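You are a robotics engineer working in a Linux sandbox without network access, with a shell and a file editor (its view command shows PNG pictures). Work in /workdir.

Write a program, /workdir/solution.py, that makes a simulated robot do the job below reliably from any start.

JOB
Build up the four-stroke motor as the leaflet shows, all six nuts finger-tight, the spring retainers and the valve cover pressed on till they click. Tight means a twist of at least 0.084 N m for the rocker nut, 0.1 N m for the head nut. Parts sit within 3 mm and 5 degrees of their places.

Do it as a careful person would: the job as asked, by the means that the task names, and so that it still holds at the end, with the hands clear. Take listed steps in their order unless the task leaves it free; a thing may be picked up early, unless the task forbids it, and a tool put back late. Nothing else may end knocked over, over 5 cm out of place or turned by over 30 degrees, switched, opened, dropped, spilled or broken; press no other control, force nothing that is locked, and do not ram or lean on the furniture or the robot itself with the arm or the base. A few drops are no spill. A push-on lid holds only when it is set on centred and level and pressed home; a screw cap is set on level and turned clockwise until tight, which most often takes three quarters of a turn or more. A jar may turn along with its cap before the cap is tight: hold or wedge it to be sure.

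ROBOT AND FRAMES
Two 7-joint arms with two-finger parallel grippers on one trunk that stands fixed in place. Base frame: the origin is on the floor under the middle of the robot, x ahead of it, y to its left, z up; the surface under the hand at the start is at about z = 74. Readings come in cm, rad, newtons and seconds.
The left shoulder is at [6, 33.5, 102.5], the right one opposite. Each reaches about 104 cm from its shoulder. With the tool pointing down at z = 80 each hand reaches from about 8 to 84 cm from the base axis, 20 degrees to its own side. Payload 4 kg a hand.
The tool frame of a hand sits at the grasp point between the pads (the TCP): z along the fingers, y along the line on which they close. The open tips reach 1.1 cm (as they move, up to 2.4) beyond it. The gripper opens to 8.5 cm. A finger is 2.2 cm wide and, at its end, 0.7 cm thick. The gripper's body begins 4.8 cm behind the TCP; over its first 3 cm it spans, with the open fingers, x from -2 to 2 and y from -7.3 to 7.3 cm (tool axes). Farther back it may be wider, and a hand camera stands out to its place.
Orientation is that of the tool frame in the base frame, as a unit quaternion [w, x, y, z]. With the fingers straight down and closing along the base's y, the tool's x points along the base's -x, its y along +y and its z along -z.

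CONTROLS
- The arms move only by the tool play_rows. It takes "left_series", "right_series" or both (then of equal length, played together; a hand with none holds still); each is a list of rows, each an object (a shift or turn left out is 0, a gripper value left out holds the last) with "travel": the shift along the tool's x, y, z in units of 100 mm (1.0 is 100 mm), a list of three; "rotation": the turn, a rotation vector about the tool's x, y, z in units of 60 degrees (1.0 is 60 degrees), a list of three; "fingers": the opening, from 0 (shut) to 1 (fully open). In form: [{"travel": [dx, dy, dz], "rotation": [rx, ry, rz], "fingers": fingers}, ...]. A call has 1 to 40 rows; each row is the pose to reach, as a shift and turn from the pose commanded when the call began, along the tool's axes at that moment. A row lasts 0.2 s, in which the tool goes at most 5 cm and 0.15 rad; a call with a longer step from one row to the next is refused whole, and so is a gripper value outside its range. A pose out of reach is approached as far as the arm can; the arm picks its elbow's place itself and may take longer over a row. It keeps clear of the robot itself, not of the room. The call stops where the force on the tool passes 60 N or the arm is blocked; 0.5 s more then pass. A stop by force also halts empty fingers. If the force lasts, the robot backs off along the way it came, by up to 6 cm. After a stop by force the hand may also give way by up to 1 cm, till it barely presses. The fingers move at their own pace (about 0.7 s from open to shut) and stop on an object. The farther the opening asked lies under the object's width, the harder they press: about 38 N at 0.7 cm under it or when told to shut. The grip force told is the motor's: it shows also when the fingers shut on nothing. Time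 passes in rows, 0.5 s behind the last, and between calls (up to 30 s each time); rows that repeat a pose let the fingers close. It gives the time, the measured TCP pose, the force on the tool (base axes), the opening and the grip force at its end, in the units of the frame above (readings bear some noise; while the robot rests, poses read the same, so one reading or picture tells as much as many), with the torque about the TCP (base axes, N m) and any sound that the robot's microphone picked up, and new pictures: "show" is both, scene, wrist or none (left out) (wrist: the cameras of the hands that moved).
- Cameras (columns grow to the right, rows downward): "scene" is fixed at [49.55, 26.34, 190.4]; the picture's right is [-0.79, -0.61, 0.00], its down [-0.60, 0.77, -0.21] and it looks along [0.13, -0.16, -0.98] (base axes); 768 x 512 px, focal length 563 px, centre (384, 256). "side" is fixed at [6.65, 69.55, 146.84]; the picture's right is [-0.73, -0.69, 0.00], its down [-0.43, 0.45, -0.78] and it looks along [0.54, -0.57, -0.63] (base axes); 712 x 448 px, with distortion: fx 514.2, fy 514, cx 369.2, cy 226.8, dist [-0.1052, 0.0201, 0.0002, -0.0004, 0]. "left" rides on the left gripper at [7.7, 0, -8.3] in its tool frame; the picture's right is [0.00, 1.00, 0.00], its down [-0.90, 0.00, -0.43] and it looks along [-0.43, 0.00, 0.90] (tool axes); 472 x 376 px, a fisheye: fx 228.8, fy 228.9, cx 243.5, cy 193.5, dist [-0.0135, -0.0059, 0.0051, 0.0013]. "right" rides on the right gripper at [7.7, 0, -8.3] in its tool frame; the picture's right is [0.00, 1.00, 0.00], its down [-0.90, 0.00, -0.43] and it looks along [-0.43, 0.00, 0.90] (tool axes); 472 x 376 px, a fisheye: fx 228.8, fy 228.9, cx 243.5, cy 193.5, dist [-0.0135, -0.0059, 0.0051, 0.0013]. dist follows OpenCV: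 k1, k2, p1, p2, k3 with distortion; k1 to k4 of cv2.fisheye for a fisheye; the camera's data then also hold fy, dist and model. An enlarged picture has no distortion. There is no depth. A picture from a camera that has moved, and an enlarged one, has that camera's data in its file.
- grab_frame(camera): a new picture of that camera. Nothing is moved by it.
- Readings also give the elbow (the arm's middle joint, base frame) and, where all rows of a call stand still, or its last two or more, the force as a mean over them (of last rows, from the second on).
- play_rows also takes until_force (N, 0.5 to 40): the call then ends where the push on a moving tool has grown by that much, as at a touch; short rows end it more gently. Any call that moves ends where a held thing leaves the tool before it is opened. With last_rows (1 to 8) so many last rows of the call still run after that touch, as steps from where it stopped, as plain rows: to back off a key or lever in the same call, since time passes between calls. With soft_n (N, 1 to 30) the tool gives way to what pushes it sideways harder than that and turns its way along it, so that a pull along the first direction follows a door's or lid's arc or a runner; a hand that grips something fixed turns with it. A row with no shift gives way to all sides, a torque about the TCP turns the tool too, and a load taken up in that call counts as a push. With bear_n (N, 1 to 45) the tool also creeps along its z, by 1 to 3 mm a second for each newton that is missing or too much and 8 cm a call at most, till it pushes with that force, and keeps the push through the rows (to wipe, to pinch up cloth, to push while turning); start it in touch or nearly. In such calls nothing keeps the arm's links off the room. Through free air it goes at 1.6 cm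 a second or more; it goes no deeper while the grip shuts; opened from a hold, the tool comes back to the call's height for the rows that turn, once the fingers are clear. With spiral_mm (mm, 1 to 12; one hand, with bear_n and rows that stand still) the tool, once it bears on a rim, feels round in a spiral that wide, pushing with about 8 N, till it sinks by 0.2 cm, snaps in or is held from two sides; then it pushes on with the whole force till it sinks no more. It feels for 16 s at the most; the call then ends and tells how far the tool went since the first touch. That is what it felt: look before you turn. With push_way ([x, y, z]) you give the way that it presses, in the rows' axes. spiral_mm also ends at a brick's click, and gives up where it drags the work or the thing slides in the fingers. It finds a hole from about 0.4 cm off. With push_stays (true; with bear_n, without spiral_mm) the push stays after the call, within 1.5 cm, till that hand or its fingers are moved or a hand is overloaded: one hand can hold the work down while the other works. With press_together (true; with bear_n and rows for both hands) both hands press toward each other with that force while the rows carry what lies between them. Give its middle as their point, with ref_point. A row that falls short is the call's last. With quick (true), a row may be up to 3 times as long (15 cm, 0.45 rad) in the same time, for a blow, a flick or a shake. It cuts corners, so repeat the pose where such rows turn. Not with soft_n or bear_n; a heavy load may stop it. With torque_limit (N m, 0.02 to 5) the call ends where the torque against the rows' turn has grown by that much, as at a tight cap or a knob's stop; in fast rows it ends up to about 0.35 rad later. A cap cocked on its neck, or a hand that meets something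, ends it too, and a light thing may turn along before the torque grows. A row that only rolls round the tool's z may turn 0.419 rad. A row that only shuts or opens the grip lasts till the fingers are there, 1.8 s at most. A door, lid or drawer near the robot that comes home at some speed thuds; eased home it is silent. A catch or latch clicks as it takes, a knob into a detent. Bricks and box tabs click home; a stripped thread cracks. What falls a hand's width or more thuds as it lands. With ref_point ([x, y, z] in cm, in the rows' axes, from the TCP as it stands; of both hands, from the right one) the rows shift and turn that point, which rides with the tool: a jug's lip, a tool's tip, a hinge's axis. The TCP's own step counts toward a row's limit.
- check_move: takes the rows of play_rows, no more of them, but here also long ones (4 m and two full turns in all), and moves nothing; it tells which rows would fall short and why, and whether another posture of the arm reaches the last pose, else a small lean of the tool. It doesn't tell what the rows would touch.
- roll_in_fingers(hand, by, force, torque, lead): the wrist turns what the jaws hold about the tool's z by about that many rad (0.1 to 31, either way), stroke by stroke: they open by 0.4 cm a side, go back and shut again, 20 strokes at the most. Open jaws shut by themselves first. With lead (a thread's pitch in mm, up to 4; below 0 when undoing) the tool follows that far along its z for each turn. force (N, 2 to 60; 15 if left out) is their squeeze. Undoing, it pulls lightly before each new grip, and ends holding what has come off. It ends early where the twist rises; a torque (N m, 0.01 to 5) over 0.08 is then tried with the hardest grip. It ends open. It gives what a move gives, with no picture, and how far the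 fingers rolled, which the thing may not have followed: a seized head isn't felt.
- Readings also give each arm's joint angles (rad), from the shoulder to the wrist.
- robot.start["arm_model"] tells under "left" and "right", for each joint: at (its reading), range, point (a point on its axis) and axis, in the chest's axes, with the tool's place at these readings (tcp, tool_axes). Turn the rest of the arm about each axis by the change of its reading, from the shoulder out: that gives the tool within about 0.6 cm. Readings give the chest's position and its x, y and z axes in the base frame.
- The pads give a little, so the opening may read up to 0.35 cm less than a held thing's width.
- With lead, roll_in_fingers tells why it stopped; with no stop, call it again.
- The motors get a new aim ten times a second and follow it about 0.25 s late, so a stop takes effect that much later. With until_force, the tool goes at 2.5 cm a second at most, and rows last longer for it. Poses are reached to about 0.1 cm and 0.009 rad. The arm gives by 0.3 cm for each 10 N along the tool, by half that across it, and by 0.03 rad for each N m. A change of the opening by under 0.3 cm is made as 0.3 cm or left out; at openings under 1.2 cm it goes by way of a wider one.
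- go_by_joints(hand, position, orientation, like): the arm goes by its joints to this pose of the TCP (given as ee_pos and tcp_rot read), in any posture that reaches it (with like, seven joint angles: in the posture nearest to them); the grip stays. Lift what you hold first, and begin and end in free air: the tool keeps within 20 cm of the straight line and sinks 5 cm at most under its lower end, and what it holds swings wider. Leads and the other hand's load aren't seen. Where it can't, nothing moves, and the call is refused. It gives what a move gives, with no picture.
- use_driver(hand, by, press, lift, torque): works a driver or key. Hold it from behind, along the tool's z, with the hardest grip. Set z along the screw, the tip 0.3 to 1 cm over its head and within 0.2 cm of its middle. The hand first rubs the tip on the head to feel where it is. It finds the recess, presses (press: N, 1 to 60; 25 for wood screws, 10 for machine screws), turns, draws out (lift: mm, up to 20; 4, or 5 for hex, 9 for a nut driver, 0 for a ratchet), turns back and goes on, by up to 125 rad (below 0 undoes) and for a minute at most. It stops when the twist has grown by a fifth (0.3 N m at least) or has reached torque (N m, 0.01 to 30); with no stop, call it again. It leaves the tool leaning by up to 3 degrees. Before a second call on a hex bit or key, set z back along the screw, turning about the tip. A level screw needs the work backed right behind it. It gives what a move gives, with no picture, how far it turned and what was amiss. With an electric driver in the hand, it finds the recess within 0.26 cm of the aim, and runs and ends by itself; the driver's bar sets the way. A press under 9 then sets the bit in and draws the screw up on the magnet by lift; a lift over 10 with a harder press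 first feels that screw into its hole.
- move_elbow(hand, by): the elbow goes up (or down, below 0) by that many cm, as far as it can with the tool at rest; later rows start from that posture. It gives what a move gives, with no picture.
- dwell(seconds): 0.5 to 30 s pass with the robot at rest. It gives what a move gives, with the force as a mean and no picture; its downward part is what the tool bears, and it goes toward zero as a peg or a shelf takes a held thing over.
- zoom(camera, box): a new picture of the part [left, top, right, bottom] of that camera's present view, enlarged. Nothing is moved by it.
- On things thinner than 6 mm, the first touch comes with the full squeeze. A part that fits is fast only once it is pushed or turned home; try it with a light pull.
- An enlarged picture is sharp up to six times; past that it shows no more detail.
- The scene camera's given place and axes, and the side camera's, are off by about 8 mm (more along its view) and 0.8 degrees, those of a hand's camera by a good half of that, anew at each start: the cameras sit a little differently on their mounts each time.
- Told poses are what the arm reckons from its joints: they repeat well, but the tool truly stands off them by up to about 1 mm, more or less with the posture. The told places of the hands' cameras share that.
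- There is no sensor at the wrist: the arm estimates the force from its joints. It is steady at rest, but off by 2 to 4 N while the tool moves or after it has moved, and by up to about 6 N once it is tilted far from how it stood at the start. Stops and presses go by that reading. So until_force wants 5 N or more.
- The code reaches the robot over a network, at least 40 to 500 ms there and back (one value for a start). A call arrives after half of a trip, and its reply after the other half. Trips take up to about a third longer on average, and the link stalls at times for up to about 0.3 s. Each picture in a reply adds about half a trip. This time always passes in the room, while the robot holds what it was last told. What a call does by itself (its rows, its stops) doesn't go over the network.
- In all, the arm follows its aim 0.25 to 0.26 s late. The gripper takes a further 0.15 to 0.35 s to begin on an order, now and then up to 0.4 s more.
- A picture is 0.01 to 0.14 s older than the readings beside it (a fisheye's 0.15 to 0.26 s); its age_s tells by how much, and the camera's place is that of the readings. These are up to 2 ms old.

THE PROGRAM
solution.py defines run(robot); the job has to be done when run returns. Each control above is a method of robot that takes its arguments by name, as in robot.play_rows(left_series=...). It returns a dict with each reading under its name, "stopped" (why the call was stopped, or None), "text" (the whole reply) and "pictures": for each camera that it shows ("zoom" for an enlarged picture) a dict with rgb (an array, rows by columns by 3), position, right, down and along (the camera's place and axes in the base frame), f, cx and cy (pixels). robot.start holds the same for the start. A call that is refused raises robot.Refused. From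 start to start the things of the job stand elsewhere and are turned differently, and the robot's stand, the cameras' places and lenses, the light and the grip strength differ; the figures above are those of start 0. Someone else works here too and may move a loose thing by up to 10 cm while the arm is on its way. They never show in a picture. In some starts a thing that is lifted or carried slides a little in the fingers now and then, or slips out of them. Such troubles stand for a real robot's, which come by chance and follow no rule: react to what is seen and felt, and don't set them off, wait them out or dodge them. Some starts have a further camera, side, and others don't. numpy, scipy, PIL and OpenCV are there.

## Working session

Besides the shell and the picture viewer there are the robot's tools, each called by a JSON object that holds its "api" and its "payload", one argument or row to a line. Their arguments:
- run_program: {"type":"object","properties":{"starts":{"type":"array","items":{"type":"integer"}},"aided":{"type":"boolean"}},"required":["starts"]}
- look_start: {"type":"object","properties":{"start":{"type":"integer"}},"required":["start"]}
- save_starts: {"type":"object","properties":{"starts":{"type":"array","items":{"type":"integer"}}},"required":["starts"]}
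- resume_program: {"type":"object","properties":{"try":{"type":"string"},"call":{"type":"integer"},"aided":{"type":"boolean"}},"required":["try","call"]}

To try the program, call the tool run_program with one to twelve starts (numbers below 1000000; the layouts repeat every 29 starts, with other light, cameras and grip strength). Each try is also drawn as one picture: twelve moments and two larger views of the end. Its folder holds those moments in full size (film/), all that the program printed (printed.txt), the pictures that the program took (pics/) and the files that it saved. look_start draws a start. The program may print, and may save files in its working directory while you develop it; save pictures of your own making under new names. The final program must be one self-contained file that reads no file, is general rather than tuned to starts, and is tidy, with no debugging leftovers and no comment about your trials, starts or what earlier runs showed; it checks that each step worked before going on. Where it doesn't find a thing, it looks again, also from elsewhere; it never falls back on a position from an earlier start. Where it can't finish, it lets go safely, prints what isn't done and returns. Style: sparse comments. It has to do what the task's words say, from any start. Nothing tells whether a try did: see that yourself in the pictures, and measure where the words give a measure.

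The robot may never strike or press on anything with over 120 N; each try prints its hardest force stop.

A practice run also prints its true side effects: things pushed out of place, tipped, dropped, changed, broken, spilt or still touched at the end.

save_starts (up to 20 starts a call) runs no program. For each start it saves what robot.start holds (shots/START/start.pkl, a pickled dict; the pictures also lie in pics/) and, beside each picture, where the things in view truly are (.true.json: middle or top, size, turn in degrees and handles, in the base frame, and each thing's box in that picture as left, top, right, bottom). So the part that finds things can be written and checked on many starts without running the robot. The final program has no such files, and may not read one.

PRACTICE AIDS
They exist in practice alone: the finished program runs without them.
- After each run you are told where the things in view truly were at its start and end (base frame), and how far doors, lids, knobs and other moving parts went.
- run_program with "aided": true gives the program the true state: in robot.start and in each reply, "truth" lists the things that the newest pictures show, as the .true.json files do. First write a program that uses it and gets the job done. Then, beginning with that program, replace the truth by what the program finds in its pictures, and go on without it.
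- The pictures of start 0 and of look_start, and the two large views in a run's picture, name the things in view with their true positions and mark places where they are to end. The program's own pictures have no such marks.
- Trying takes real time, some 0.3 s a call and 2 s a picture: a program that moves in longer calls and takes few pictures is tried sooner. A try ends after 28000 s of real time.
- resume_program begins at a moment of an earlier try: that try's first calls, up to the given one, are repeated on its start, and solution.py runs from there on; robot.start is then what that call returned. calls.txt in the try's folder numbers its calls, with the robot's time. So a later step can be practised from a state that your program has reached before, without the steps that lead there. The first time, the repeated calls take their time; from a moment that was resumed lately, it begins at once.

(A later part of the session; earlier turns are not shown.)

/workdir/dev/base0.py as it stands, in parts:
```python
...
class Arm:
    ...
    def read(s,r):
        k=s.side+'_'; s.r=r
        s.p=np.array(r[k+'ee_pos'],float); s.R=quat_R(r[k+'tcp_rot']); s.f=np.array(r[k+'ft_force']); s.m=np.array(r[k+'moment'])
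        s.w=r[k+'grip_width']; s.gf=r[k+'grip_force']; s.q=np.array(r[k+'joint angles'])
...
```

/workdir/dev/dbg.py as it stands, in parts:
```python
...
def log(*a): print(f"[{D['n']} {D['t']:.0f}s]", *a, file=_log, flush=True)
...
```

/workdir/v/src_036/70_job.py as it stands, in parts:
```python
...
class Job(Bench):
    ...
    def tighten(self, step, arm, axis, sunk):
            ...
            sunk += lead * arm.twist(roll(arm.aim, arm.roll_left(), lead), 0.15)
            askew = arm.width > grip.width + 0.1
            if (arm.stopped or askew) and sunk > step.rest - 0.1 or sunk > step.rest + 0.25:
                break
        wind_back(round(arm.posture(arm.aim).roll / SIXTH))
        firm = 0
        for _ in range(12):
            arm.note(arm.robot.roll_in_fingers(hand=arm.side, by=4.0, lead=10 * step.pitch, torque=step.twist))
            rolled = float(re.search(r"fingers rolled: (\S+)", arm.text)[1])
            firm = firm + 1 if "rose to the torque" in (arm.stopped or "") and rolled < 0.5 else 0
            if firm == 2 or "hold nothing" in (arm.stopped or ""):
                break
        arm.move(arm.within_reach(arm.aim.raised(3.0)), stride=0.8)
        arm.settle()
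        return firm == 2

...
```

View /workdir/v/a.png

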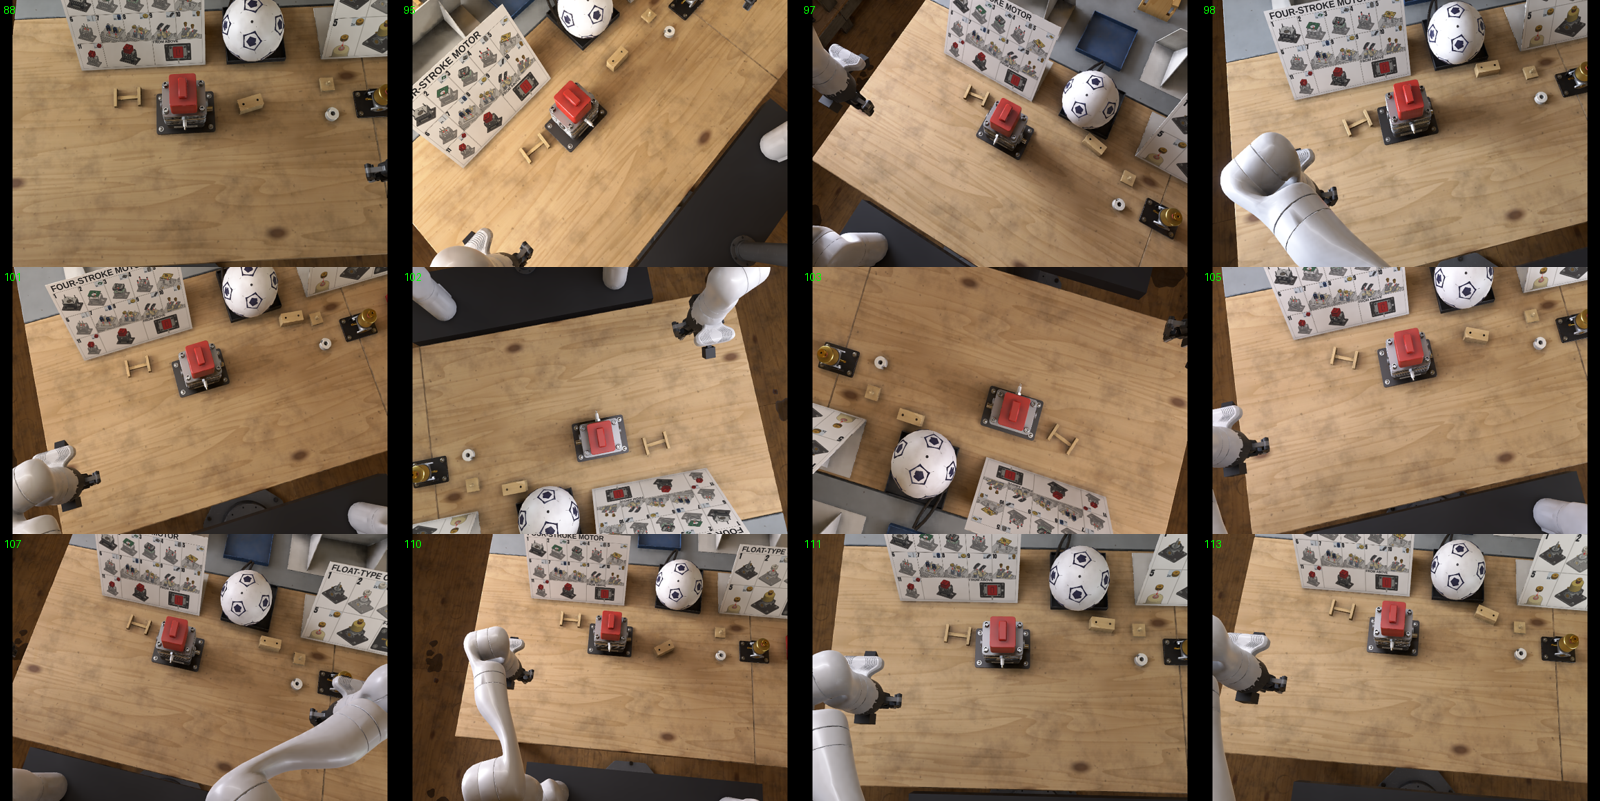

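```bash
cd /workdir && grep -a "^\[\(999\|100[0-4]\) " runs/036_start88/log.txt | cut -c1-600 | sed -E 's/ q \[[^]]*\]//' | grep -a -v bottom; grep -a -n "^\(999\|1001\)\b" runs/036_start88/calls.txt | cut -c1-400; for s in 95 97 98 101 102 103 105 107 110 111 113; do echo "-- $s"; awk '/STEP 17/{f=1} f' runs/036_start$s/log.txt | awk '/gauge cover/{g=1} g' | grep -a -A3 "bear_n" | grep -a -v "bottom\|seat err\|^--\|dwell" | sed -E 's/ q \[[^]]*\]//; s/ [0-9]+s\]    \./]/; s/the (left|right) tool went since the first touch/went/; s/ M-?[0-9.]+//' | cut -c1-190 | head -6; done
```

```text
[999 2144s]    . l 1 {'bear_n': 8, 'spiral_mm': 3}  [66.98 -3.01 95.23] e [-0.03  0.   -0.31] F [ 0.  -2.2  2.2] M-0.03 w 2.42 30.6 the left tool went since the first touch: [0.07, -0.01, -0.53] | heard: snap | stopped in row 1 (left hand): it sank and bears again, or is held from two sides; RESYNC
[1000 2145s]    . l 3 {'until_force': 6}  [66.98 -3.01 95.23] e [ 0.    0.   -0.25] F [-0.4 -2.5 -4.1] M-0.05 w 2.42 30.1 
[1001 2162s]    . l 1 {'bear_n': 32, 'spiral_mm': 3}  [67.08 -3.01 95.17] e [ 0.1   0.   -0.31] F [  2.1 -10.1   7.5] M0.31 w 2.42 30.5 the left tool went since the first touch: [0.06, 0.0, -0.07]
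[1002 2162s]    seat err [ 0.01  0.03 -0.42]
[1003 2164s]    . l 1  g3.0 [67.08 -3.01 95.18] e [0.   0.   0.01] F [-1.2 -3.1  1. ] M-0.09 w 3.04 0.0 
[1004 2166s]    . l 6   [66.93 -2.45 96.74] e [-0.15  0.6  -0.93] F [ 0.1 -2.9  1.3] M-0.26 w 3.04 0.1 heard: pop
999:999 2143.6 s play_rows
1001:1001 2162.1 s play_rows
-- 95
[1032] l 1 {'bear_n': 32, 'spiral_mm': 3}  [61.93  6.98 95.16] e [ 0.16 -0.01 -0.28] F [-2.4 -0.5  2.1] w 2.41 33.8 went: [0.23, -0.03, -0.43] | heard: snap | stopped in row 1 (left hand): i
[1034] l 1  g3.0 [61.93  6.98 95.15] e [ 0.    0.   -0.01] F [-2.2  0.2  1.1] w 3.04 0.1 
-- 97
[1013] l 1 {'bear_n': 32, 'spiral_mm': 3}  [62.1  11.92 95.1 ] e [-0.18 -0.01 -0.34] F [ 0.7 -0.1  0.8] w 2.41 36.4 went: [-0.19, 0.0, -0.5] | heard: snap | stopped in row 1 (left hand): it 
[1015] l 1  g3.0 [62.1  11.92 95.1 ] e [0. 0. 0.] F [0.  0.2 0.1] w 3.03 0.0 
-- 98
[1025] l 1 {'bear_n': 32, 'spiral_mm': 3}  [67.35 17.07 95.25] e [-0.04 -0.03 -0.41] F [-3.4 -0.4  1.8] w 2.39 40.4 went: [-0.04, -0.12, -0.52] | heard: snap | stopped in row 1 (left hand): 
[1027] l 1  g3.0 [67.34 17.07 95.24] e [-0.01  0.   -0.01] F [-0.9 -1.1  0.1] w 3.04 0.1 
-- 101
[1034] l 1 {'bear_n': 32, 'spiral_mm': 3}  [66.88  7.13 95.29] e [-0.25 -0.   -0.24] F [-0.5  2.8  0.3] w 2.4 35.1 went: [-0.23, -0.03, -0.5] | heard: snap | stopped in row 1 (left hand): it
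[1036] l 1  g3.0 [66.92  7.15 95.25] e [ 0.04  0.02 -0.04] F [-2.4  1.9  0.2] w 3.04 0.0 
-- 102
[955] l 1 {'bear_n': 32, 'spiral_mm': 3}  [62.52 17.07 95.28] e [ 0.05 -0.02 -0.38] F [-0.9  0.3  2. ] w 2.4 35.2 went: [0.06, -0.09, -0.55] | heard: snap | stopped in row 1 (left hand): it 
[957] l 1  g3.0 [62.52 17.07 95.28] e [0. 0. 0.] F [-1.1 -0.3  1.4] w 3.04 0.1 
-- 103
[1012] l 1 {'bear_n': 32, 'spiral_mm': 3}  [67.3  11.98 95.19] e [-0.06  0.08 -0.33] F [-1.4  0.2  1.5] w 2.39 36.6 went: [-0.09, 0.04, -0.52] | heard: snap | stopped in row 1 (left hand): i
[1014] l 1  g3.0 [67.41 11.98 95.19] e [0.11 0.   0.  ] F [0.4 0.  0.1] w 3.04 0.0 
-- 105
[1135] l 1 {'bear_n': 32, 'spiral_mm': 3}  [61.71  2.   95.1 ] e [-0.15 -0.02 -0.26] F [-1.7 -0.1 -1.7] w 2.41 32.6 went: [-0.16, -0.08, -0.53] | heard: snap | stopped in row 1 (left hand): 
[1137] l 1  g3.0 [61.71  2.   95.09] e [ 0.    0.   -0.01] F [-2.1  0.2 -2. ] w 3.05 0.0 
-- 107
[927] l 1 {'bear_n': 32, 'spiral_mm': 3}  [61.87  1.94 95.1 ] e [-0.21  0.05 -0.37] F [-2.8  0.3  1.7] w 2.4 36.3 went: [-0.32, 0.04, -0.56] | heard: snap | stopped in row 1 (left hand): it 
[929] l 1  g3.0 [61.89  1.99 95.04] e [ 0.02  0.05 -0.06] F [ 0.3  1.  -0.5] w 3.04 0.1 
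-- 110
[1131] l 1 {'bear_n': 32, 'spiral_mm': 3}  [66.93 16.88 95.34] e [-0.06 -0.15 -0.2 ] F [3.  0.3 7.2] w 2.41 28.5 went: [-0.08, -0.07, -0.01]
[1132] l 15   [ 66.64  16.71 101.53] e [-0.29 -0.17 -0.63] F [ 2.4 -1.2 -0.1] w 2.41 27.8 
[1133] l 4   [ 66.74  16.83 101.53] e [-0.29 -0.13 -0.63] F [ 0.7 -2.1 -0.7] w 2.41 28.1 
[1141] l 1 {'bear_n': 32, 'spiral_mm': 3}  [67.03 16.92 95.2 ] e [-0.07 -0.11 -0.36] F [ 2.2 -2.   1.1] w 2.41 28.6 went: [-0.09, -0.07, -0.47] | heard: snap | stopped in row 1 (left hand): 
[1143] l 1  g3.0 [67.11 16.94 95.18] e [ 0.08  0.02 -0.02] F [ 1.4 -3.   0.4] w 3.05 0.1 
-- 111
[942] l 1 {'bear_n': 8, 'spiral_mm': 3}  [61.8  17.2  95.23] e [-0.15  0.23 -0.12] F [ 1.2 -3.4  6.8] w 2.4 40.6 went: [-0.21, 0.29, -0.4]
[943] l 1 {'until_force': 6}  [61.83 17.22 95.23] e [ 0.03  0.02 -0.1 ] F [ 0.2 -3.8  5.8] w 2.4 40.8 
[944] l 1 {'bear_n': 32, 'spiral_mm': 3}  [61.75 17.15 95.26] e [-0.05 -0.05 -0.07] F [ 2.4 -0.3  6.1] w 2.4 41.1 went: [-0.09, -0.08, 0.0]
[945] l 15   [ 61.62  17.18 101.58] e [-0.13  0.03 -0.4 ] F [ 0.6 -0.3 -0.5] w 2.4 40.9 
[946] l 4   [ 61.82  16.9  101.53] e [-0.15  0.03 -0.46] F [-0.4  0.5 -0.3] w 2.4 40.7 
[955] l 1 {'bear_n': 32, 'spiral_mm': 3}  [61.86 17.01 95.08] e [-0.22  0.15 -0.32] F [0.6 1.3 2.4] w 2.4 41.2 went: [-0.2, 0.15, -0.51] | heard: snap | stopped in row 1 (left hand): it sank
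-- 113
[936] l 1 {'bear_n': 32, 'spiral_mm': 3}  [66.88 17.06 95.28] e [-0.15  0.09 -0.1 ] F [5.9 0.5 5.3] w 2.39 28.8 went: [-0.19, 0.03, -0.03]
[937] l 15   [ 66.57  17.11 101.26] e [-0.31  0.05 -0.75] F [-1.2  1.7 -3.1] w 2.39 28.0 
[938] l 4   [ 66.66  17.05 101.31] e [-0.33  0.07 -0.7 ] F [-2.6  0.9 -1.8] w 2.39 28.6 
[946] l 1 {'bear_n': 8, 'spiral_mm': 3}  [66.96 17.11 95.26] e [-0.24  0.14 -0.18] F [ 2.2 -2.3  6.6] w 2.39 28.4 went: [-0.12, 0.13, -0.44]
[947] l 1 {'until_force': 6}  [66.97 17.12 95.27] e [ 0.01  0.01 -0.1 ] F [ 1.5 -2.4  5.1] w 2.39 28.7 
[948] l 1 {'bear_n': 32, 'spiral_mm': 3}  [66.85 17.07 95.3 ] e [-0.11 -0.04 -0.07] F [ 0.7 -1.7  7.4] w 2.39 28.2 went: [-0.11, -0.07, -0.01]
```

```bash
cd /workdir && awk '/STEP 17/{f=1} f' runs/036_start113/log.txt | awk '/gauge cover/{g=1} g' | grep -a -v "dwell" | sed -E 's/ q \[[^]]*\]//; s/ [0-9]+s\]    \./]/; s/the (left|right) tool went since the first touch/went/; s/ M-?[0-9.]+//; s/d\(base\) \[[^]]*\]//; s/stopped in row//' | cut -c1-175 | head -42
```

```text
[930 1963s] gauge cover q 0.81  d(tool) [-0.04  0.04 -0.02] r(tool) [-0.2 -0.1  0. ] at [66.91 16.88 93.22] 
[931] l 5   [ 66.95  16.99 101.38] e [-0.04  0.01  0.02] F [-1.5  0.3 -1.8] w 2.39 28.7 
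[932] l 5   [ 67.    16.98 101.05] e [-0.03  0.01 -0.01] F [-1.7  1.6 -1.5] w 2.39 28.3 
[933] l 8 {'until_force': 6}  [ 67.01  17.02 100.22] e [-0.02  0.05  0.01] F [-2.2 -0.1 -1.6] w 2.39 28.8 
[934] l 14 {'until_force': 6}  [67.02 17.01 96.08] e [-0.01  0.04 -0.02] F [-1.7  1.3 -2.3] w 2.39 28.5 
[935] l 6 {'until_force': 6}  [67.06 16.99 95.4 ] e [0.03 0.02 0.02] F [-1.8  1.2 -2. ] w 2.39 28.7 
[936] l 1 {'bear_n': 32, 'spiral_mm': 3}  [66.88 17.06 95.28] e [-0.15  0.09 -0.1 ] F [5.9 0.5 5.3] w 2.39 28.8 went: [-0.19, 0.03, -0.03]
[937] l 15   [ 66.57  17.11 101.26] e [-0.31  0.05 -0.75] F [-1.2  1.7 -3.1] w 2.39 28.0 
[938] l 4   [ 66.66  17.05 101.31] e [-0.33  0.07 -0.7 ] F [-2.6  0.9 -1.8] w 2.39 28.6 
[940 1997s] gauge cover q 0.81  d(tool) [-0.05 -0.02  0.01] r(tool) [ 0.1 -0.1  0.2] at [66.44 17.05 92.5 ] 
[941] l 5   [ 67.02  16.97 101.32] e [-0.    0.   -0.05] F [-0.5  1.6 -1.7] w 2.39 28.3 
[942] l 5   [ 67.15  16.98 101.05] e [-0.05  0.01 -0.02] F [-1.3  1.5 -1. ] w 2.39 29.1 
[943] l 8 {'until_force': 6}  [ 67.1   16.95 100.2 ] e [-0.1  -0.02 -0.02] F [-1.7  0.9 -2.1] w 2.39 28.8 
[944] l 14 {'until_force': 6}  [67.05 16.96 96.08] e [-0.15 -0.01 -0.07] F [-1.9  2.  -1.6] w 2.39 27.8 
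[945] l 6 {'until_force': 6}  [67.07 16.99 95.71] e [-0.13  0.02  0.27] F [-3.9  2.6  2.9] w 2.39 28.0 
[946] l 1 {'bear_n': 8, 'spiral_mm': 3}  [66.96 17.11 95.26] e [-0.24  0.14 -0.18] F [ 2.2 -2.3  6.6] w 2.39 28.4 went: [-0.12, 0.13, -0.44]
[947] l 1 {'until_force': 6}  [66.97 17.12 95.27] e [ 0.01  0.01 -0.1 ] F [ 1.5 -2.4  5.1] w 2.39 28.7 
[948] l 1 {'bear_n': 32, 'spiral_mm': 3}  [66.85 17.07 95.3 ] e [-0.11 -0.04 -0.07] F [ 0.7 -1.7  7.4] w 2.39 28.2 went: [-0.11, -0.07, -0.01]
[949] l 15   [ 66.69  17.25 101.33] e [-0.16  0.18 -0.69] F [-1.4  0.4 -1.4] w 2.39 28.8 
[950] l 4   [ 66.91  17.19 101.32] e [-0.11  0.22 -0.7 ] F [-2.3  0.9 -1.1] w 2.39 28.6 
[952 2049s] gauge cover q 0.8  d(tool) [ 0.13  0.05 -0.03] r(tool) [-0.1  1.1 -0.3] at [66.93 17.21 92.55] 
[953] l 5   [ 67.08  17.   101.36] e [ 0.01 -0.    0.02] F [-2.   0.7 -1.8] w 2.39 28.5 
[954] l 5   [ 66.9   16.96 101.  ] e [ 0.01 -0.05 -0.04] F [-2.5  0.5 -2.2] w 2.39 28.5 
[955] l 8 {'until_force': 6}  [ 66.88  16.97 100.18] e [-0.01 -0.04 -0.01] F [-3.   0.8 -1.3] w 2.39 28.5 
[956] l 14 {'until_force': 6}  [66.87 17.01 96.07] e [-0.02  0.   -0.03] F [-0.7  1.4 -0.9] w 2.39 28.5 
[957] l 7 {'until_force': 6}  [66.84 17.03 95.66] e [-0.05  0.02  0.29] F [-2.9  2.2  2.9] w 2.39 28.2 
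[958] l 1 {'bear_n': 8, 'spiral_mm': 3}  [67.04 17.03 95.14] e [ 0.15  0.02 -0.23] F [-2.   2.9  1.4] w 2.39 28.1 went: [0.19, -0.01, -0.5] | heard: snap |  1 (left hand): it 
[959] l 2 {'until_force': 6}  [67.04 17.03 95.14] e [ 0.   0.  -0.2] F [-1.5  2.6 -3.6] w 2.39 28.3 
[960] l 1 {'bear_n': 32, 'spiral_mm': 3}  [67.15 17.04 95.08] e [ 0.11  0.01 -0.26] F [-7.3  0.5  7. ] w 2.39 28.8 went: [0.12, 0.02, -0.08]
[961 2081s] bottom cover q 0.8  d(tool) [ 0.39 -0.04 -0.07] r(tool) [0.  3.1 0.4] at [66.97 17.02 86.36] 
[961 2081s]    seat err [-0.04  0.05 -0.34]
[962] l 1  g3.0 [67.15 17.04 95.09] e [0.   0.   0.01] F [-2.4  2.4 -0.5] w 3.04 0.0 
[963] l 6   [67.25 17.35 96.79] e [ 0.1   0.32 -0.79] F [-1.7  0.7 -1.3] w 3.04 0.0 
[965] l 1  g3.2 [67.24 17.34 96.78] e [0.   0.   0.01] F [-1.7  0.7 -1.3] w 3.04 0.0 
[966] l 6   [66.46 16.95 95.59] e [-0.04 -0.01  0.01] F [-2.2  1.8  0.3] w 3.04 0.2 
[967] l 4   [66.46 16.93 98.65] e [-0.04 -0.03  0.07] F [-0.6  0.1 -0.9] w 3.04 0.0 
[968 2091s] PRESSED True
[969 2091s] check cover q 0.82  d(tool) [ 0.04 -0.02  0.06] r(tool) [-0.1  0.  -0.1] at [67.05 17.   86.34] 
[969 2091s] WITHDRAW 
[971] l 1  g3.6 [66.46 16.92 98.63] e [-0.04 -0.04  0.05] F [-0.6  0.1 -0.9] w 3.63 0.1 
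[972] l 6   [ 66.53  16.91 101.59] e [ 0.03 -0.05  0.01] F [-1.3  1.   0. ] w 3.63 0.0 
[975] l 14   [ 39.94  45.87 106.37] e [-0.06 -0.13  0.37] F [-2.1  0.3 -1.2] w 3.63 0.0 
```

```bash
cd /workdir && for s in 88 95 97 98 101 102 103 105 107 110 111 113; do python - $s <<'EOF'
import re,sys
L=open(f'runs/036_start{sys.argv[1]}/log.txt',errors='ignore').read().split('==== STEP ')
out=[]
for b in L[1:]:
    i=b.split()[0]; g=len(re.findall(r'\] sight',b)); sp=len(re.findall('spiral_mm',b)); st=re.findall(r'STARTED (\S+)',b)
    f=[]
    if g>1+(i in '01') : f.append(f'sight{g}')
    if sp>(i=='17'): f.append(f'spiral{sp}')
    if 'None' in st: f.append(f"nothread{st.count('None')}")
    r=len(re.findall("'torque': ",b))
    if r>2: f.append(f'roll{r}')
    n=len(re.findall('NOT TAKEN',b))
    if n: f.append(f'nt{n}')
    n=len(re.findall('TROUBLE',b))
    if n: f.append(f'T{n}')
    for k in ('REVISIT','MAKE_ROOM','UNFOLD','REFUSED'):
        if k in b: f.append(k)
    if f: out.append(i+':'+','.join(f))
print(sys.argv[1],' '.join(out))
EOF
done; echo; for k in locate gauge sight check; do grep -a -h "\] $k " runs/036_start*/log.txt | sed -E "s/.*\] $k (.*) q (-?[0-9.]+) .*/\1\t\2/" | awk -F'\t' -v k=$k '{n[$1]++; if(!($1 in m)||$2<m[$1])m[$1]=$2} END{printf "%s: ",k; for(a in n) printf "%s %s; ",a,m[a]; print ""}'; done
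```

```text
88 2:sight4,T1,REVISIT 4:roll3 5:roll4 16:roll3 17:spiral3
95 3:roll5 4:roll3 5:roll3 7:sight2 13:T1 14:T1 16:T1
97 2:roll3 3:roll4 11:T1 12:nt1,T1 16:roll3
98 0:nt1 2:roll3 3:roll3 4:sight3 5:sight3,roll3 7:spiral1 15:T1 16:nt1
101 2:roll3 5:roll3 8:nt2 10:nt1 16:roll3
102 3:roll4,T1 4:roll3 5:roll3 15:roll3,T1 16:roll3
103 1:nt1 2:roll4 3:roll3 5:roll3
105 4:roll4,T1 6:T1 8:T1 13:T1 15:T1 16:roll3,T1
107 1:nt1,T1 3:roll4 4:roll3 15:roll3 16:roll3
110 1:T1,REVISIT 3:roll7 4:roll7 5:roll3 7:T1 9:T1 11:nt1 15:roll3 16:sight2,roll3,MAKE_ROOM 17:spiral2
111 2:roll4 4:nt1 5:roll3 13:sight2 17:spiral3
113 2:roll3 3:roll3 4:roll4,T1 15:nt1 16:sight3,roll3 17:spiral5

locate: rocker nut 0.5; push rod 0.46; rocker 0.69; gasket 0.72; retainer -1; head nut -1; spring -1; rod holder 0.53; guide plate 0.75; cover 0.72; head 0.62; 
gauge: rocker nut 0.15; push rod 0.55; rocker 0.64; gasket 0.49; retainer 0.61; head nut 0.39; spring 0.71; guide plate 0.74; cover 0.75; head 0.59; 
sight: block 0.66; guide plate 0.77; head 0.0; 
check: rocker nut 0.71; push rod 0.52; rocker 0.74; gasket 0.69; retainer 0.77; head nut 0.46; spring 0.8; guide plate 0.8; cover 0.78; head 0.6; 
```

```bash
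cd /workdir && python - <<'EOF'
import re
for s in (88,95,97,98,101,102,103,105,107,110,111,113):
    L=open(f'runs/036_start{s}/log.txt',errors='ignore').read().split('==== STEP ')
    out=[]
    for b in L[1:]:
        i=b.split()[0]; r=re.findall(r"'torque': .*?rolled: (\S+) \| strokes: (\d+)(.*)",b)
        if r: out.append(i+':'+','.join(f"{float(a):.2f}/{n}"+('' if 'rose to the torque' in t else '!') for a,n,t in r))
    print(s,' '.join(out))
EOF
grep -a -h "'torque': " runs/036_start*/log.txt | sed -E 's/.*strokes: [0-9]+//' | sort | uniq -c
```

```text
88 2:0.04/2,0.04/2 3:0.04/2,0.04/2 4:2.98/4,0.04/2,0.04/2 5:4.00/3!,1.17/3,0.04/2,0.04/2 15:0.04/2,0.04/2 16:2.18/3,0.04/2,0.04/2
95 2:0.04/2,0.04/2 3:4.00/3!,1.26/3,0.52/2,0.04/2,0.02/2 4:4.00/3!,0.38/2,0.04/2 5:3.54/4,0.04/2,0.04/2 15:0.04/2,0.04/2 16:0.04/2,0.04/2
97 2:3.09/4,0.04/2,0.04/2 3:4.00/3!,3.35/3,0.04/2,0.04/2 4:0.04/2,0.04/2 5:0.04/2,0.04/2 15:0.02/2,0.04/2 16:3.00/4,0.04/2,0.04/2
98 2:1.73/3,0.04/2,0.04/2 3:1.73/3,0.04/2,0.04/2 4:0.04/2,0.04/2 5:2.51/3,0.04/2,0.04/2 15:0.04/2,0.04/2 16:0.04/2,0.04/2
101 2:2.37/3,0.04/2,0.04/2 3:0.04/2,0.00/2 4:0.02/2,0.04/2 5:0.77/2,0.04/2,0.02/2 15:0.04/2,0.04/2 16:1.61/3,0.04/2,0.04/2
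102 2:0.04/2,0.04/2 3:4.00/3!,1.26/3,0.02/2,0.00/2 4:1.26/3,0.04/2,0.04/2 5:3.40/4,0.04/2,0.04/2 15:3.44/4,0.04/2,0.04/2 16:1.64/3,0.04/2,0.04/2
103 2:4.00/3!,1.24/3,0.04/2,0.04/2 3:1.68/3,0.04/2,0.04/2 4:0.04/2,0.04/2 5:1.52/3,0.04/2,0.04/2 15:0.02/2,0.04/2 16:0.04/2,0.00/2
105 2:0.04/2,0.04/2 3:0.04/2,0.04/2 4:4.00/3!,1.19/3,0.02/2,0.02/2 5:0.04/2,0.04/2 15:0.19/2,0.02/2 16:2.81/4,0.04/2,0.04/2
107 2:0.04/2,0.04/2 3:4.00/3!,3.35/3,0.04/2,0.04/2 4:1.24/3,0.04/2,0.04/2 5:0.04/2,0.04/2 15:2.50/3,0.04/2,0.04/2 16:1.62/3,0.04/2,0.04/2
110 2:0.31/2,0.04/2 3:4.00/3!,2.25/4,0.02/2,1.01/4,1.71/4,0.02/2,0.04/2 4:0.04/2,0.73/2,0.04/2,2.74/5,4.00/3!,0.04/2,0.02/2 5:2.86/3,0.04/2,0.04/2 15:1.29/3,0.04/2,0.04/2 16:2.98/5,0.04/2,0.04/2
111 2:4.00/3!,2.97/4,0.04/2,0.04/2 3:0.04/2,0.04/2 4:0.02/2,0.00/2 5:1.97/3,0.04/2,0.04/2 15:0.19/2,0.04/2 16:0.02/2,0.02/2
113 2:4.00/3!,0.21/2,0.04/2 3:2.74/4,0.04/2,0.04/2 4:4.00/3!,1.71/3,0.04/2,0.02/2 5:0.04/2,0.02/2 15:0.04/2,0.04/2 16:1.71/3,0.04/2,0.04/2
     13 
    189  | stopped: the twist at the wrist rose to the torque asked for
```

```bash
cd /workdir && grep -n "^STUDS" src/*.py; awk '/STEP 4/{f=1} /STEP 5/{f=0} f' runs/036_start110/log.txt | grep -a "torque\|STARTED\|TAKE\|check\|gauge" | sed -E 's/ [0-9]+s\]    \./]/; s/\{.hand.*\}/ROLL/; s/\{.torque_limit.: ([0-9.]+)\}/TL\1/; s/the twist at the wrist rose to the torque asked for/TQ/; s/ e +F/ F/; s/stopped in row ([0-9]+).*/STOP\1/; s/d\(base\) \[[^]]*\]//; s/fingers rolled//' | cut -c1-170; grep -a -h "\] check head nut" runs/034_start*/log.txt runs/032_start*/log.txt | grep -a -o "\[8[0-9.]*, 8[0-9.]*\]" | sort | uniq -c;  grep -a -h "\] locate head nut" runs/034_start*/log.txt | grep -a -o "t0 \[7[0-9.]*, 7[0-9.]*\]" | sort | uniq -c
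```

```text
src/15_shape.py:135:STUDS, ROD_HOLES = pairs(5.2, 3.8, -3.8), pairs(1.9, 2.6)
[315 698s] TAKE head nut [ 53.57 -16.32  74.8 ] q0.55 left final cost 0.9 risk 0.0 fall 0.0 grip 0 slant 4 4 forced 0 roll 0.2 -2.0
[326 721s] gauge head nut q 0.61  d(tool) [-0.01 -0.04  0.03] r(tool) [ 0.1 -0.6 -0.1] at [63.2  22.2  88.45] 
[332] l 36 TL0.2  [62.87 22.02 90.23] e [0.01 0.01 0.22] F [1.7 1.  4.3] M0.17 w 1.29 17.2 q [-0.2  0.9 -0.8  1.1  0.5  1.4  2.3] 
[334 741s] STARTED 0.08952465548919113
[340] l 15 TL0.15  [63.16 22.16 90.14] e [-0.01  0.07  0.03] F [-0.7  0.   0.7] M0.08 w 1.29 17.0 q [ 0.2  0.8 -0.   1.2  0.   1.2 -0.2] STOP9
[344] l 14 TL0.15  [63.21 22.15 90.08] e [0.02 0.04 0.01] F [1.3 1.8 0.8] M0.22 w 1.32 17.5 q [-0.3  1.  -1.1  1.2  0.9  1.4  2.1] 
[348] l 15 TL0.15  [63.21 22.15 89.96] e [ 0.01  0.03 -0.  ] F [ 0.1  0.7 -0.5] M0.21 w 1.29 16.9 q [-0.3  1.  -1.1  1.2  0.9  1.4  2.1] 
[352] l 15 TL0.15  [63.16 22.13 89.88] e [-0.05  0.    0.02] F [ 0.8 -0.7  0.2] M0.17 w 1.32 16.9 q [-0.3  1.1 -1.2  1.2  1.   1.5  2. ] 
[356] l 15 TL0.15  [63.2  22.16 89.77] e [-0.02  0.02  0.01] F [ 0.6 -1.9 -0.5] M0.19 w 1.32 17.3 q [-0.3  1.  -1.1  1.2  0.9  1.4  2.1] 
[360] l 15 TL0.15  [63.19 22.15 89.69] e [-0.02  0.02  0.04] F [-0.9  0.6  0.5] M0.18 w 1.29 16.5 q [-0.3  1.1 -1.2  1.2  1.   1.5  2. ] 
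[364] l 15 TL0.15  [63.21 22.17 89.57] e [-0.01  0.03  0.02] F [-0.4 -0.9 -1.5] M0.13 w 1.37 18.1 q [-0.3  1.  -1.1  1.2  0.9  1.4  2.1] STOP15
[367] l 0 ROLL  [63.2  22.11 89.64] F [ 0.2  0.4 -0.3] M0.06 w 2.16 0.2 q [ 0.3  0.8  0.3  1.2 -0.2  1.2  0.8] : 0.035 | strokes: 2 | stopped: TQ
[368] l 0 ROLL  [63.13 22.17 89.59] F [ 0.7 -0.8 -0.3] M0.00 w 2.16 0.1 q [ 0.3  0.8  0.3  1.2 -0.2  1.2  0.8] : 0.733 | strokes: 2 | stopped: TQ
[369] l 0 ROLL  [63.11 22.21 89.59] F [ 1.  -0.5  1.5] M0.17 w 2.07 0.1 q [ 0.3  0.8  0.3  1.2 -0.2  1.2  0.8] : 0.035 | strokes: 2 | stopped: TQ
[370] l 0 ROLL  [63.16 22.15 89.55] F [ 0.1 -0.7 -0.5] M0.10 w 2.07 0.1 q [ 0.4  0.8  0.4  1.2 -0.3  1.2 -0.1] : 2.74 | strokes: 5 | stopped: TQ
[371] l 0 ROLL  [63.16 22.15 89.51] F [ 0.9 -1.2  1.7] M0.11 w 2.16 0.1 q [0.2 0.8 0.  1.2 0.  1.2 0.5] : 3.997 | strokes: 3
[372] l 0 ROLL  [63.2  22.13 89.52] F [ 0.4 -1.4 -0.8] M0.18 w 2.13 0.1 q [ 0.2  0.8 -0.   1.2  0.   1.2  0.6] : 0.035 | strokes: 2 | stopped: TQ
[373] l 0 ROLL  [63.18 22.16 89.53] F [ 0.7 -0.2  0.5] M-0.03 w 2.13 0.1 q [ 0.2  0.8 -0.   1.2  0.   1.2  0.7] : 0.017 | strokes: 2 | stopped: TQ
[376 968s] check head nut q 0.83  d(tool) [ 0.06 -0.02  0.14] r(tool) [ -0.6  -0.  -33.6] at [63.13 22.16 86.26] 
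     30 [86.3, 87.9]
     24 [86.3, 88.0]
     36 [86.4, 88.0]
     67 t0 [74.0, 75.6]
```

```bash
cd /workdir && f(){ awk "/STEP $2 /{f=1} /STEP $(($2+1)) /{f=0} f" runs/036_start$1/log.txt | grep -a -v "\]    \. \|ROCKERS" | sed -E 's/ [0-9]+s\]/]/; s/d\(base\) \[[^]]*\] //; s/\(tool\)//g; s/ +/ /g; s/ forced.*//; s/ real.*//' | cut -c1-135; }; echo "88"; f 88 2; echo 98; f 98 4;  echo 113; f 113 16; echo 110; f 110 16; echo 101; f 101 8
```

```text
88
[212] ==== STEP 2 head nut (-5.2, 3.8)
[212] TAKE head nut [ 50.22 -37.87 74.8 ] q0.62 right final cost 3.5 risk 0.0 fall 0.0 grip 0 slant 6 6
[215] locate head nut q 0.67 d [ 0.02 0.09 -0. ] r [-0.1 -0. -1.2] at [ 50.22 -37.96 74. ] 
[223] sight head q 0.64 d [-0. -0.02 0. ] r [ 0. -0. -0.] at [66.85 -3.01 83.4 ] 
[224] gauge head nut q 0.45 d [-0.02 -0.03 -0.03] r [ 0. 0.7 -0.1] at [70.61 2.23 88.48] 
[232] sight head q 0.62 d [-0. -0.02 0. ] r [-0. -0. 0.] at [66.86 -3.03 83.4 ] 
[233] gauge head nut q 0.6 d [-0.31 -0.04 -0.05] r [ 0.1 -12.1 -0.1] at [70.91 2.11 88.53] 
[241] sight head q 0.66 d [-0.01 0.01 0. ] r [ 0. 0. -0.] at [66.86 -3.02 83.4 ] 
[242] gauge head nut q 0.47 d [-0.14 -0.01 -0.3 ] r [ 0.1 -6. -0.1] at [70.71 2.17 88.77] 
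[248] TROUBLE Trouble('the head nut slipped out') ['mount', 'put_on', 'insert', 'travel', 'follow', 'play', 'note']
[248] RECOVER
[254] check head nut q 0.75 d [-0.12 0.1 -0.75] r [-0.1 0.1 -1.8] at [70.75 2.18 87.16] 
[254] REVISIT 
[259] sight head q 0.0 d [0. 0. 0.] r [0. 0. 0.] at [66.86 -3.02 83.4 ] 
[260] check head nut q 0.65 d [-0.08 0.14 -0.67] r [-0.2 -0.1 -2.1] at [70.8 2.22 87.07] 
[304] TIGHT True
98
[349] ==== STEP 4 head nut (-5.2, -3.8)
[349] TAKE head nut [58.97 10.77 74.8 ] q0.58 right SHIFT cost 5.5 risk 1.5 fall 0.0 grip 0 slant 21 20
[354] locate head nut q 0.63 d [-0.01 -0.55 0.06] r [-0.6 -0.2 -1.6] at [59.16 10.25 74. ] 
[361] gauge head nut q 0.69 d [-0.07 -0. -0.04] r [-0.2 -0.6 0. ] at [53.96 -0.01 76.08] 
[366] TAKE head nut [54. -0. 74.8] q0.63 left final cost 0.6 risk 0.0 fall 0.0 grip 0 slant 0 0
[372] locate head nut q 0.68 d [ 0.06 -0.18 0. ] r [ 0. 0. -0.5] at [54.1 0.16 74. ] 
[379] sight head q 0.6 d [-0. -0.03 -0. ] r [-0. 0. -0.] at [66.94 17.18 83.4 ] 
[380] gauge head nut q 0.56 d [-0.06 -0.01 0.02] r [ 0.2 -4.7 -0.1] at [63.2 22.38 88.46] 
[388] sight head q 0.53 d [-0.01 -0.01 -0. ] r [-0. -0. -0.] at [66.92 17.16 83.4 ] 
[389] gauge head nut q 0.59 d [ 0.03 -0.01 0.02] r [ 0.1 -0.1 -0.1] at [63.2 22.4 88.44] 
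[397] sight head q 0.7 d [-0.01 0.03 -0. ] r [ 0. -0. 0.] at [66.96 17.15 83.4 ] 
[398] gauge head nut q 0.57 d [-0.02 -0. -0.04] r [ 0.1 -0. -0.1] at [63.14 22.42 88.53] 
[402] bottom head nut q 0.68 d [ 0.01 -0.02 0.1 ] r [ 0.1 -0.8 -0. ] at [63.21 22.3 87.08] 
[402] seat err [ 0.01 -0.09 -0.02]
[406] STARTED 0.08952465548919113
[446] TIGHT True
[447] check head nut q 0.83 d [0.06 0.04 0.17] r [ -0.1 -0.3 -39.6] at [63.22 22.33 86.23] 
113
[821] ==== STEP 16 rocker nut (1.9, 0.0)
[821] TAKE rocker nut [45.73 13.27 74.65] q0.63 left UP cost 14.9 risk 0.0 fall 0.0 grip 1 slant 50 40
[824] locate rocker nut q 0.78 d [-0.01 -0.02 -0.01] r [-0.1 -0. 0.1] at [46.17 14.09 74.65] 
[831] gauge rocker nut q 0.84 d [0.06 0.03 0.02] r [-0.2 1.6 0.2] at [45.87 0.13 75.91] 
[836] TAKE rocker nut [46. -0. 74.94] q0.78 left final cost 0.9 risk 0.0 fall 0.0 grip 0 slant 2 2
[839] locate rocker nut q 0.75 d [-0. 0.09 -0. ] r [-0.1 0. -1.3] at [45.98 -0.08 74. ] 
[846] sight head q 0.72 d [0. 0.03 0. ] r [ 0. -0. 0.1] at [67.03 17.09 83.4 ] 
[847] gauge rocker nut q 0.75 d [0. 0.01 0.06] r [-0.2 -1. 0.1] at [67.04 15.19 92.14] 
[854] sight head q 0.74 d [-0.06 -0.02 0. ] r [ 0. -0. 0.] at [67.04 17.03 83.4 ] 
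[855] gauge rocker nut q 0.78 d [ 0.02 -0.03 -0.05] r [ 0.1 0.8 -0. ] at [67.04 15.21 92.23] 
[862] sight head q 0.72 d [ 0.04 -0.01 -0. ] r [0. 0. 0.1] at [67.01 17.06 83.4 ] 
[863] gauge rocker nut q 0.75 d [ 0.03 -0.01 -0.01] r [ 0. 0.3 -0.1] at [67.06 15.14 92.19] 
[867] bottom rocker nut q 0.74 d [ 0.02 -0. 0.07] r [ 0.2 -1.1 0.1] at [67.04 15.09 90.62] 
[867] seat err [ 0.03 -0.07 -0.08]
[871] STARTED 0.07758803475729897
[916] TIGHT True
[917] check rocker nut q 0.85 d [ 0.06 0.04 -0.07] r [ 0.1 -0.1 -31. ] at [66.97 15.1 90.12] 
110
[880] ==== STEP 16 rocker nut (1.9, 0.0)
[880] MAKE_ROOM 
[880] SURVEY 
[994] inspect rocker nut q 0.69 d [ 0.05 0.12 -0. ] r [-0. 0. -0.6] at [64.38 1.3 74.65] 
[994] INSPECTED rocker nut True up 0.0 [0.67 0.25 0.23 0.69 0.24 0.24]
[994] STOCK sidesteps 3 rocker nut(65,1,74,0)0.69 MISSING []
[994] TAKE rocker nut [65.25 0.94 74.65] q0.69 left SHIFT cost 1.5 risk 0.0 fall 0.0 grip 2 slant 0 0
[999] locate rocker nut q 0.77 d [ 0.08 0.01 -0. ] r [-0. 0. 0.5] at [64.34 1.23 74.65] 
[1006] gauge rocker nut q 0.85 d [ 0.02 -0.01 0. ] r [ 0.1 -0. 0. ] at [45.85 0.93 76.59] 
[1011] TAKE rocker nut [46. 0. 74.65] q0.77 right UP cost 15.2 risk 0.0 fall 0.0 grip 1 slant 45 45
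[1016] locate rocker nut q 0.78 d [-0.07 0.16 -0.07] r [ 0.6 -0. -0.6] at [46.04 0.85 74.65] 
[1023] gauge rocker nut q 0.82 d [0.08 0.02 0.03] r [-0.1 2. 0.1] at [45.96 -0.1 75.9 ] 
[1028] TAKE rocker nut [46. -0. 74.94] q0.78 left final cost 0.9 risk 0.0 fall 0.0 grip 0 slant 2 2
[1034] locate rocker nut q 0.79 d [-0.03 0.12 0. ] r [ 0. -0. 0.7] at [45.88 -0.03 74. ] 
[1041] sight head q 0.62 d [-0.08 0.02 0. ] r [ 0. -0. 0.1] at [66.89 16.9 83.4 ] 
[1042] gauge rocker nut q 0.67 d [-0.03 -0.04 -0.02] r [ 0.2 -0.6 -0.1] at [66.79 14.97 92.11] 
[1049] sight head q 0.57 d [-0.02 -0.01 0. ] r [ 0. -0. 0.1] at [66.89 16.89 83.4 ] 
[1050] gauge rocker nut q 0.71 d [-0.06 -0.04 -0.02] r [ 0.2 -1.1 -0.1] at [66.9 14.95 92.14] 
[1054] bottom rocker nut q 0.74 d [ 0. -0.01 0.03] r [-0. 0.1 -0.1] at [66.8 15.13 90.71] 
[1054] seat err [-0.08 0.14 0.01]
[1058] STARTED 0.07758803475729897
[1111] TIGHT True
[1112] check rocker nut q 0.83 d [ 0.03 -0.04 -0.02] r [ -0.2 -0.2 -29.9] at [66.92 15.01 90.07] 
101
[539] ==== STEP 8 push rod (1.9, 2.6)
[539] TAKE push rod [ 76.37 -28.74 80.15] q0.65 right final cost 5.1 risk 0.0 fall 0.0 grip 0 slant 16 16
[542] locate rod holder q 0.61 d [-0.08 0.13 -0.02] r [-0.1 -0. 0.3] at [ 76.11 -30.84 74. ] 
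[543] locate push rod q 0.46 d [-0.05 -0.14 -0.01] r [-2.7 4.6 -0.4] at [ 76.32 -28.61 74.6 ] 
[543] NOT TAKEN
[543] TAKE push rod [ 75.85 -28.38 80.13] q0.46 right final cost 5.3 risk 0.0 fall 0.0 grip 0 slant 16 16
[546] locate rod holder q 0.78 d [0.04 0.06 0.02] r [-0. 0. 0.] at [ 76.18 -30.82 74. ] 
[547] locate push rod q 0.7 d [0.06 0.1 0.02] r [ 3.8 -1. 1.1] at [ 76.43 -28.58 74.6 ] 
[547] NOT TAKEN
[547] TAKE push rod [ 76.36 -28.37 80.15] q0.70 right final cost 5.1 risk 0.0 fall 0.0 grip 0 slant 15 16
[550] locate rod holder q 0.72 d [-0.03 0.01 -0.01] r [0. 0. 0.] at [ 76.17 -30.85 74. ] 
[551] locate push rod q 0.55 d [-0.02 -0.01 -0.01] r [-0. 0.6 0. ] at [ 76.41 -28.6 74.6 ] 
[558] sight guide plate q 0.84 d [0.07 0.2 0.02] r [ 0. 0. -0.] at [66.99 7.05 87.8 ] 
[559] gauge push rod q 0.55 d [-0.05 0.02 0.02] r [-0. -0.4 -0. ] at [69.48 5.24 89.14] 
[565] bottom push rod q 0.26 d [-0.73 0.11 -0.22] r [-0.3 -4.2 -0.1] at [68.88 4.93 78.69] 
[565] seat err [-0.7 -0.22 -0.05]
[569] check push rod q 0.66 d [-0.02 0. 0.08] r [ 0.1 -0. 0. ] at [69.58 5.15 78.67] 
```

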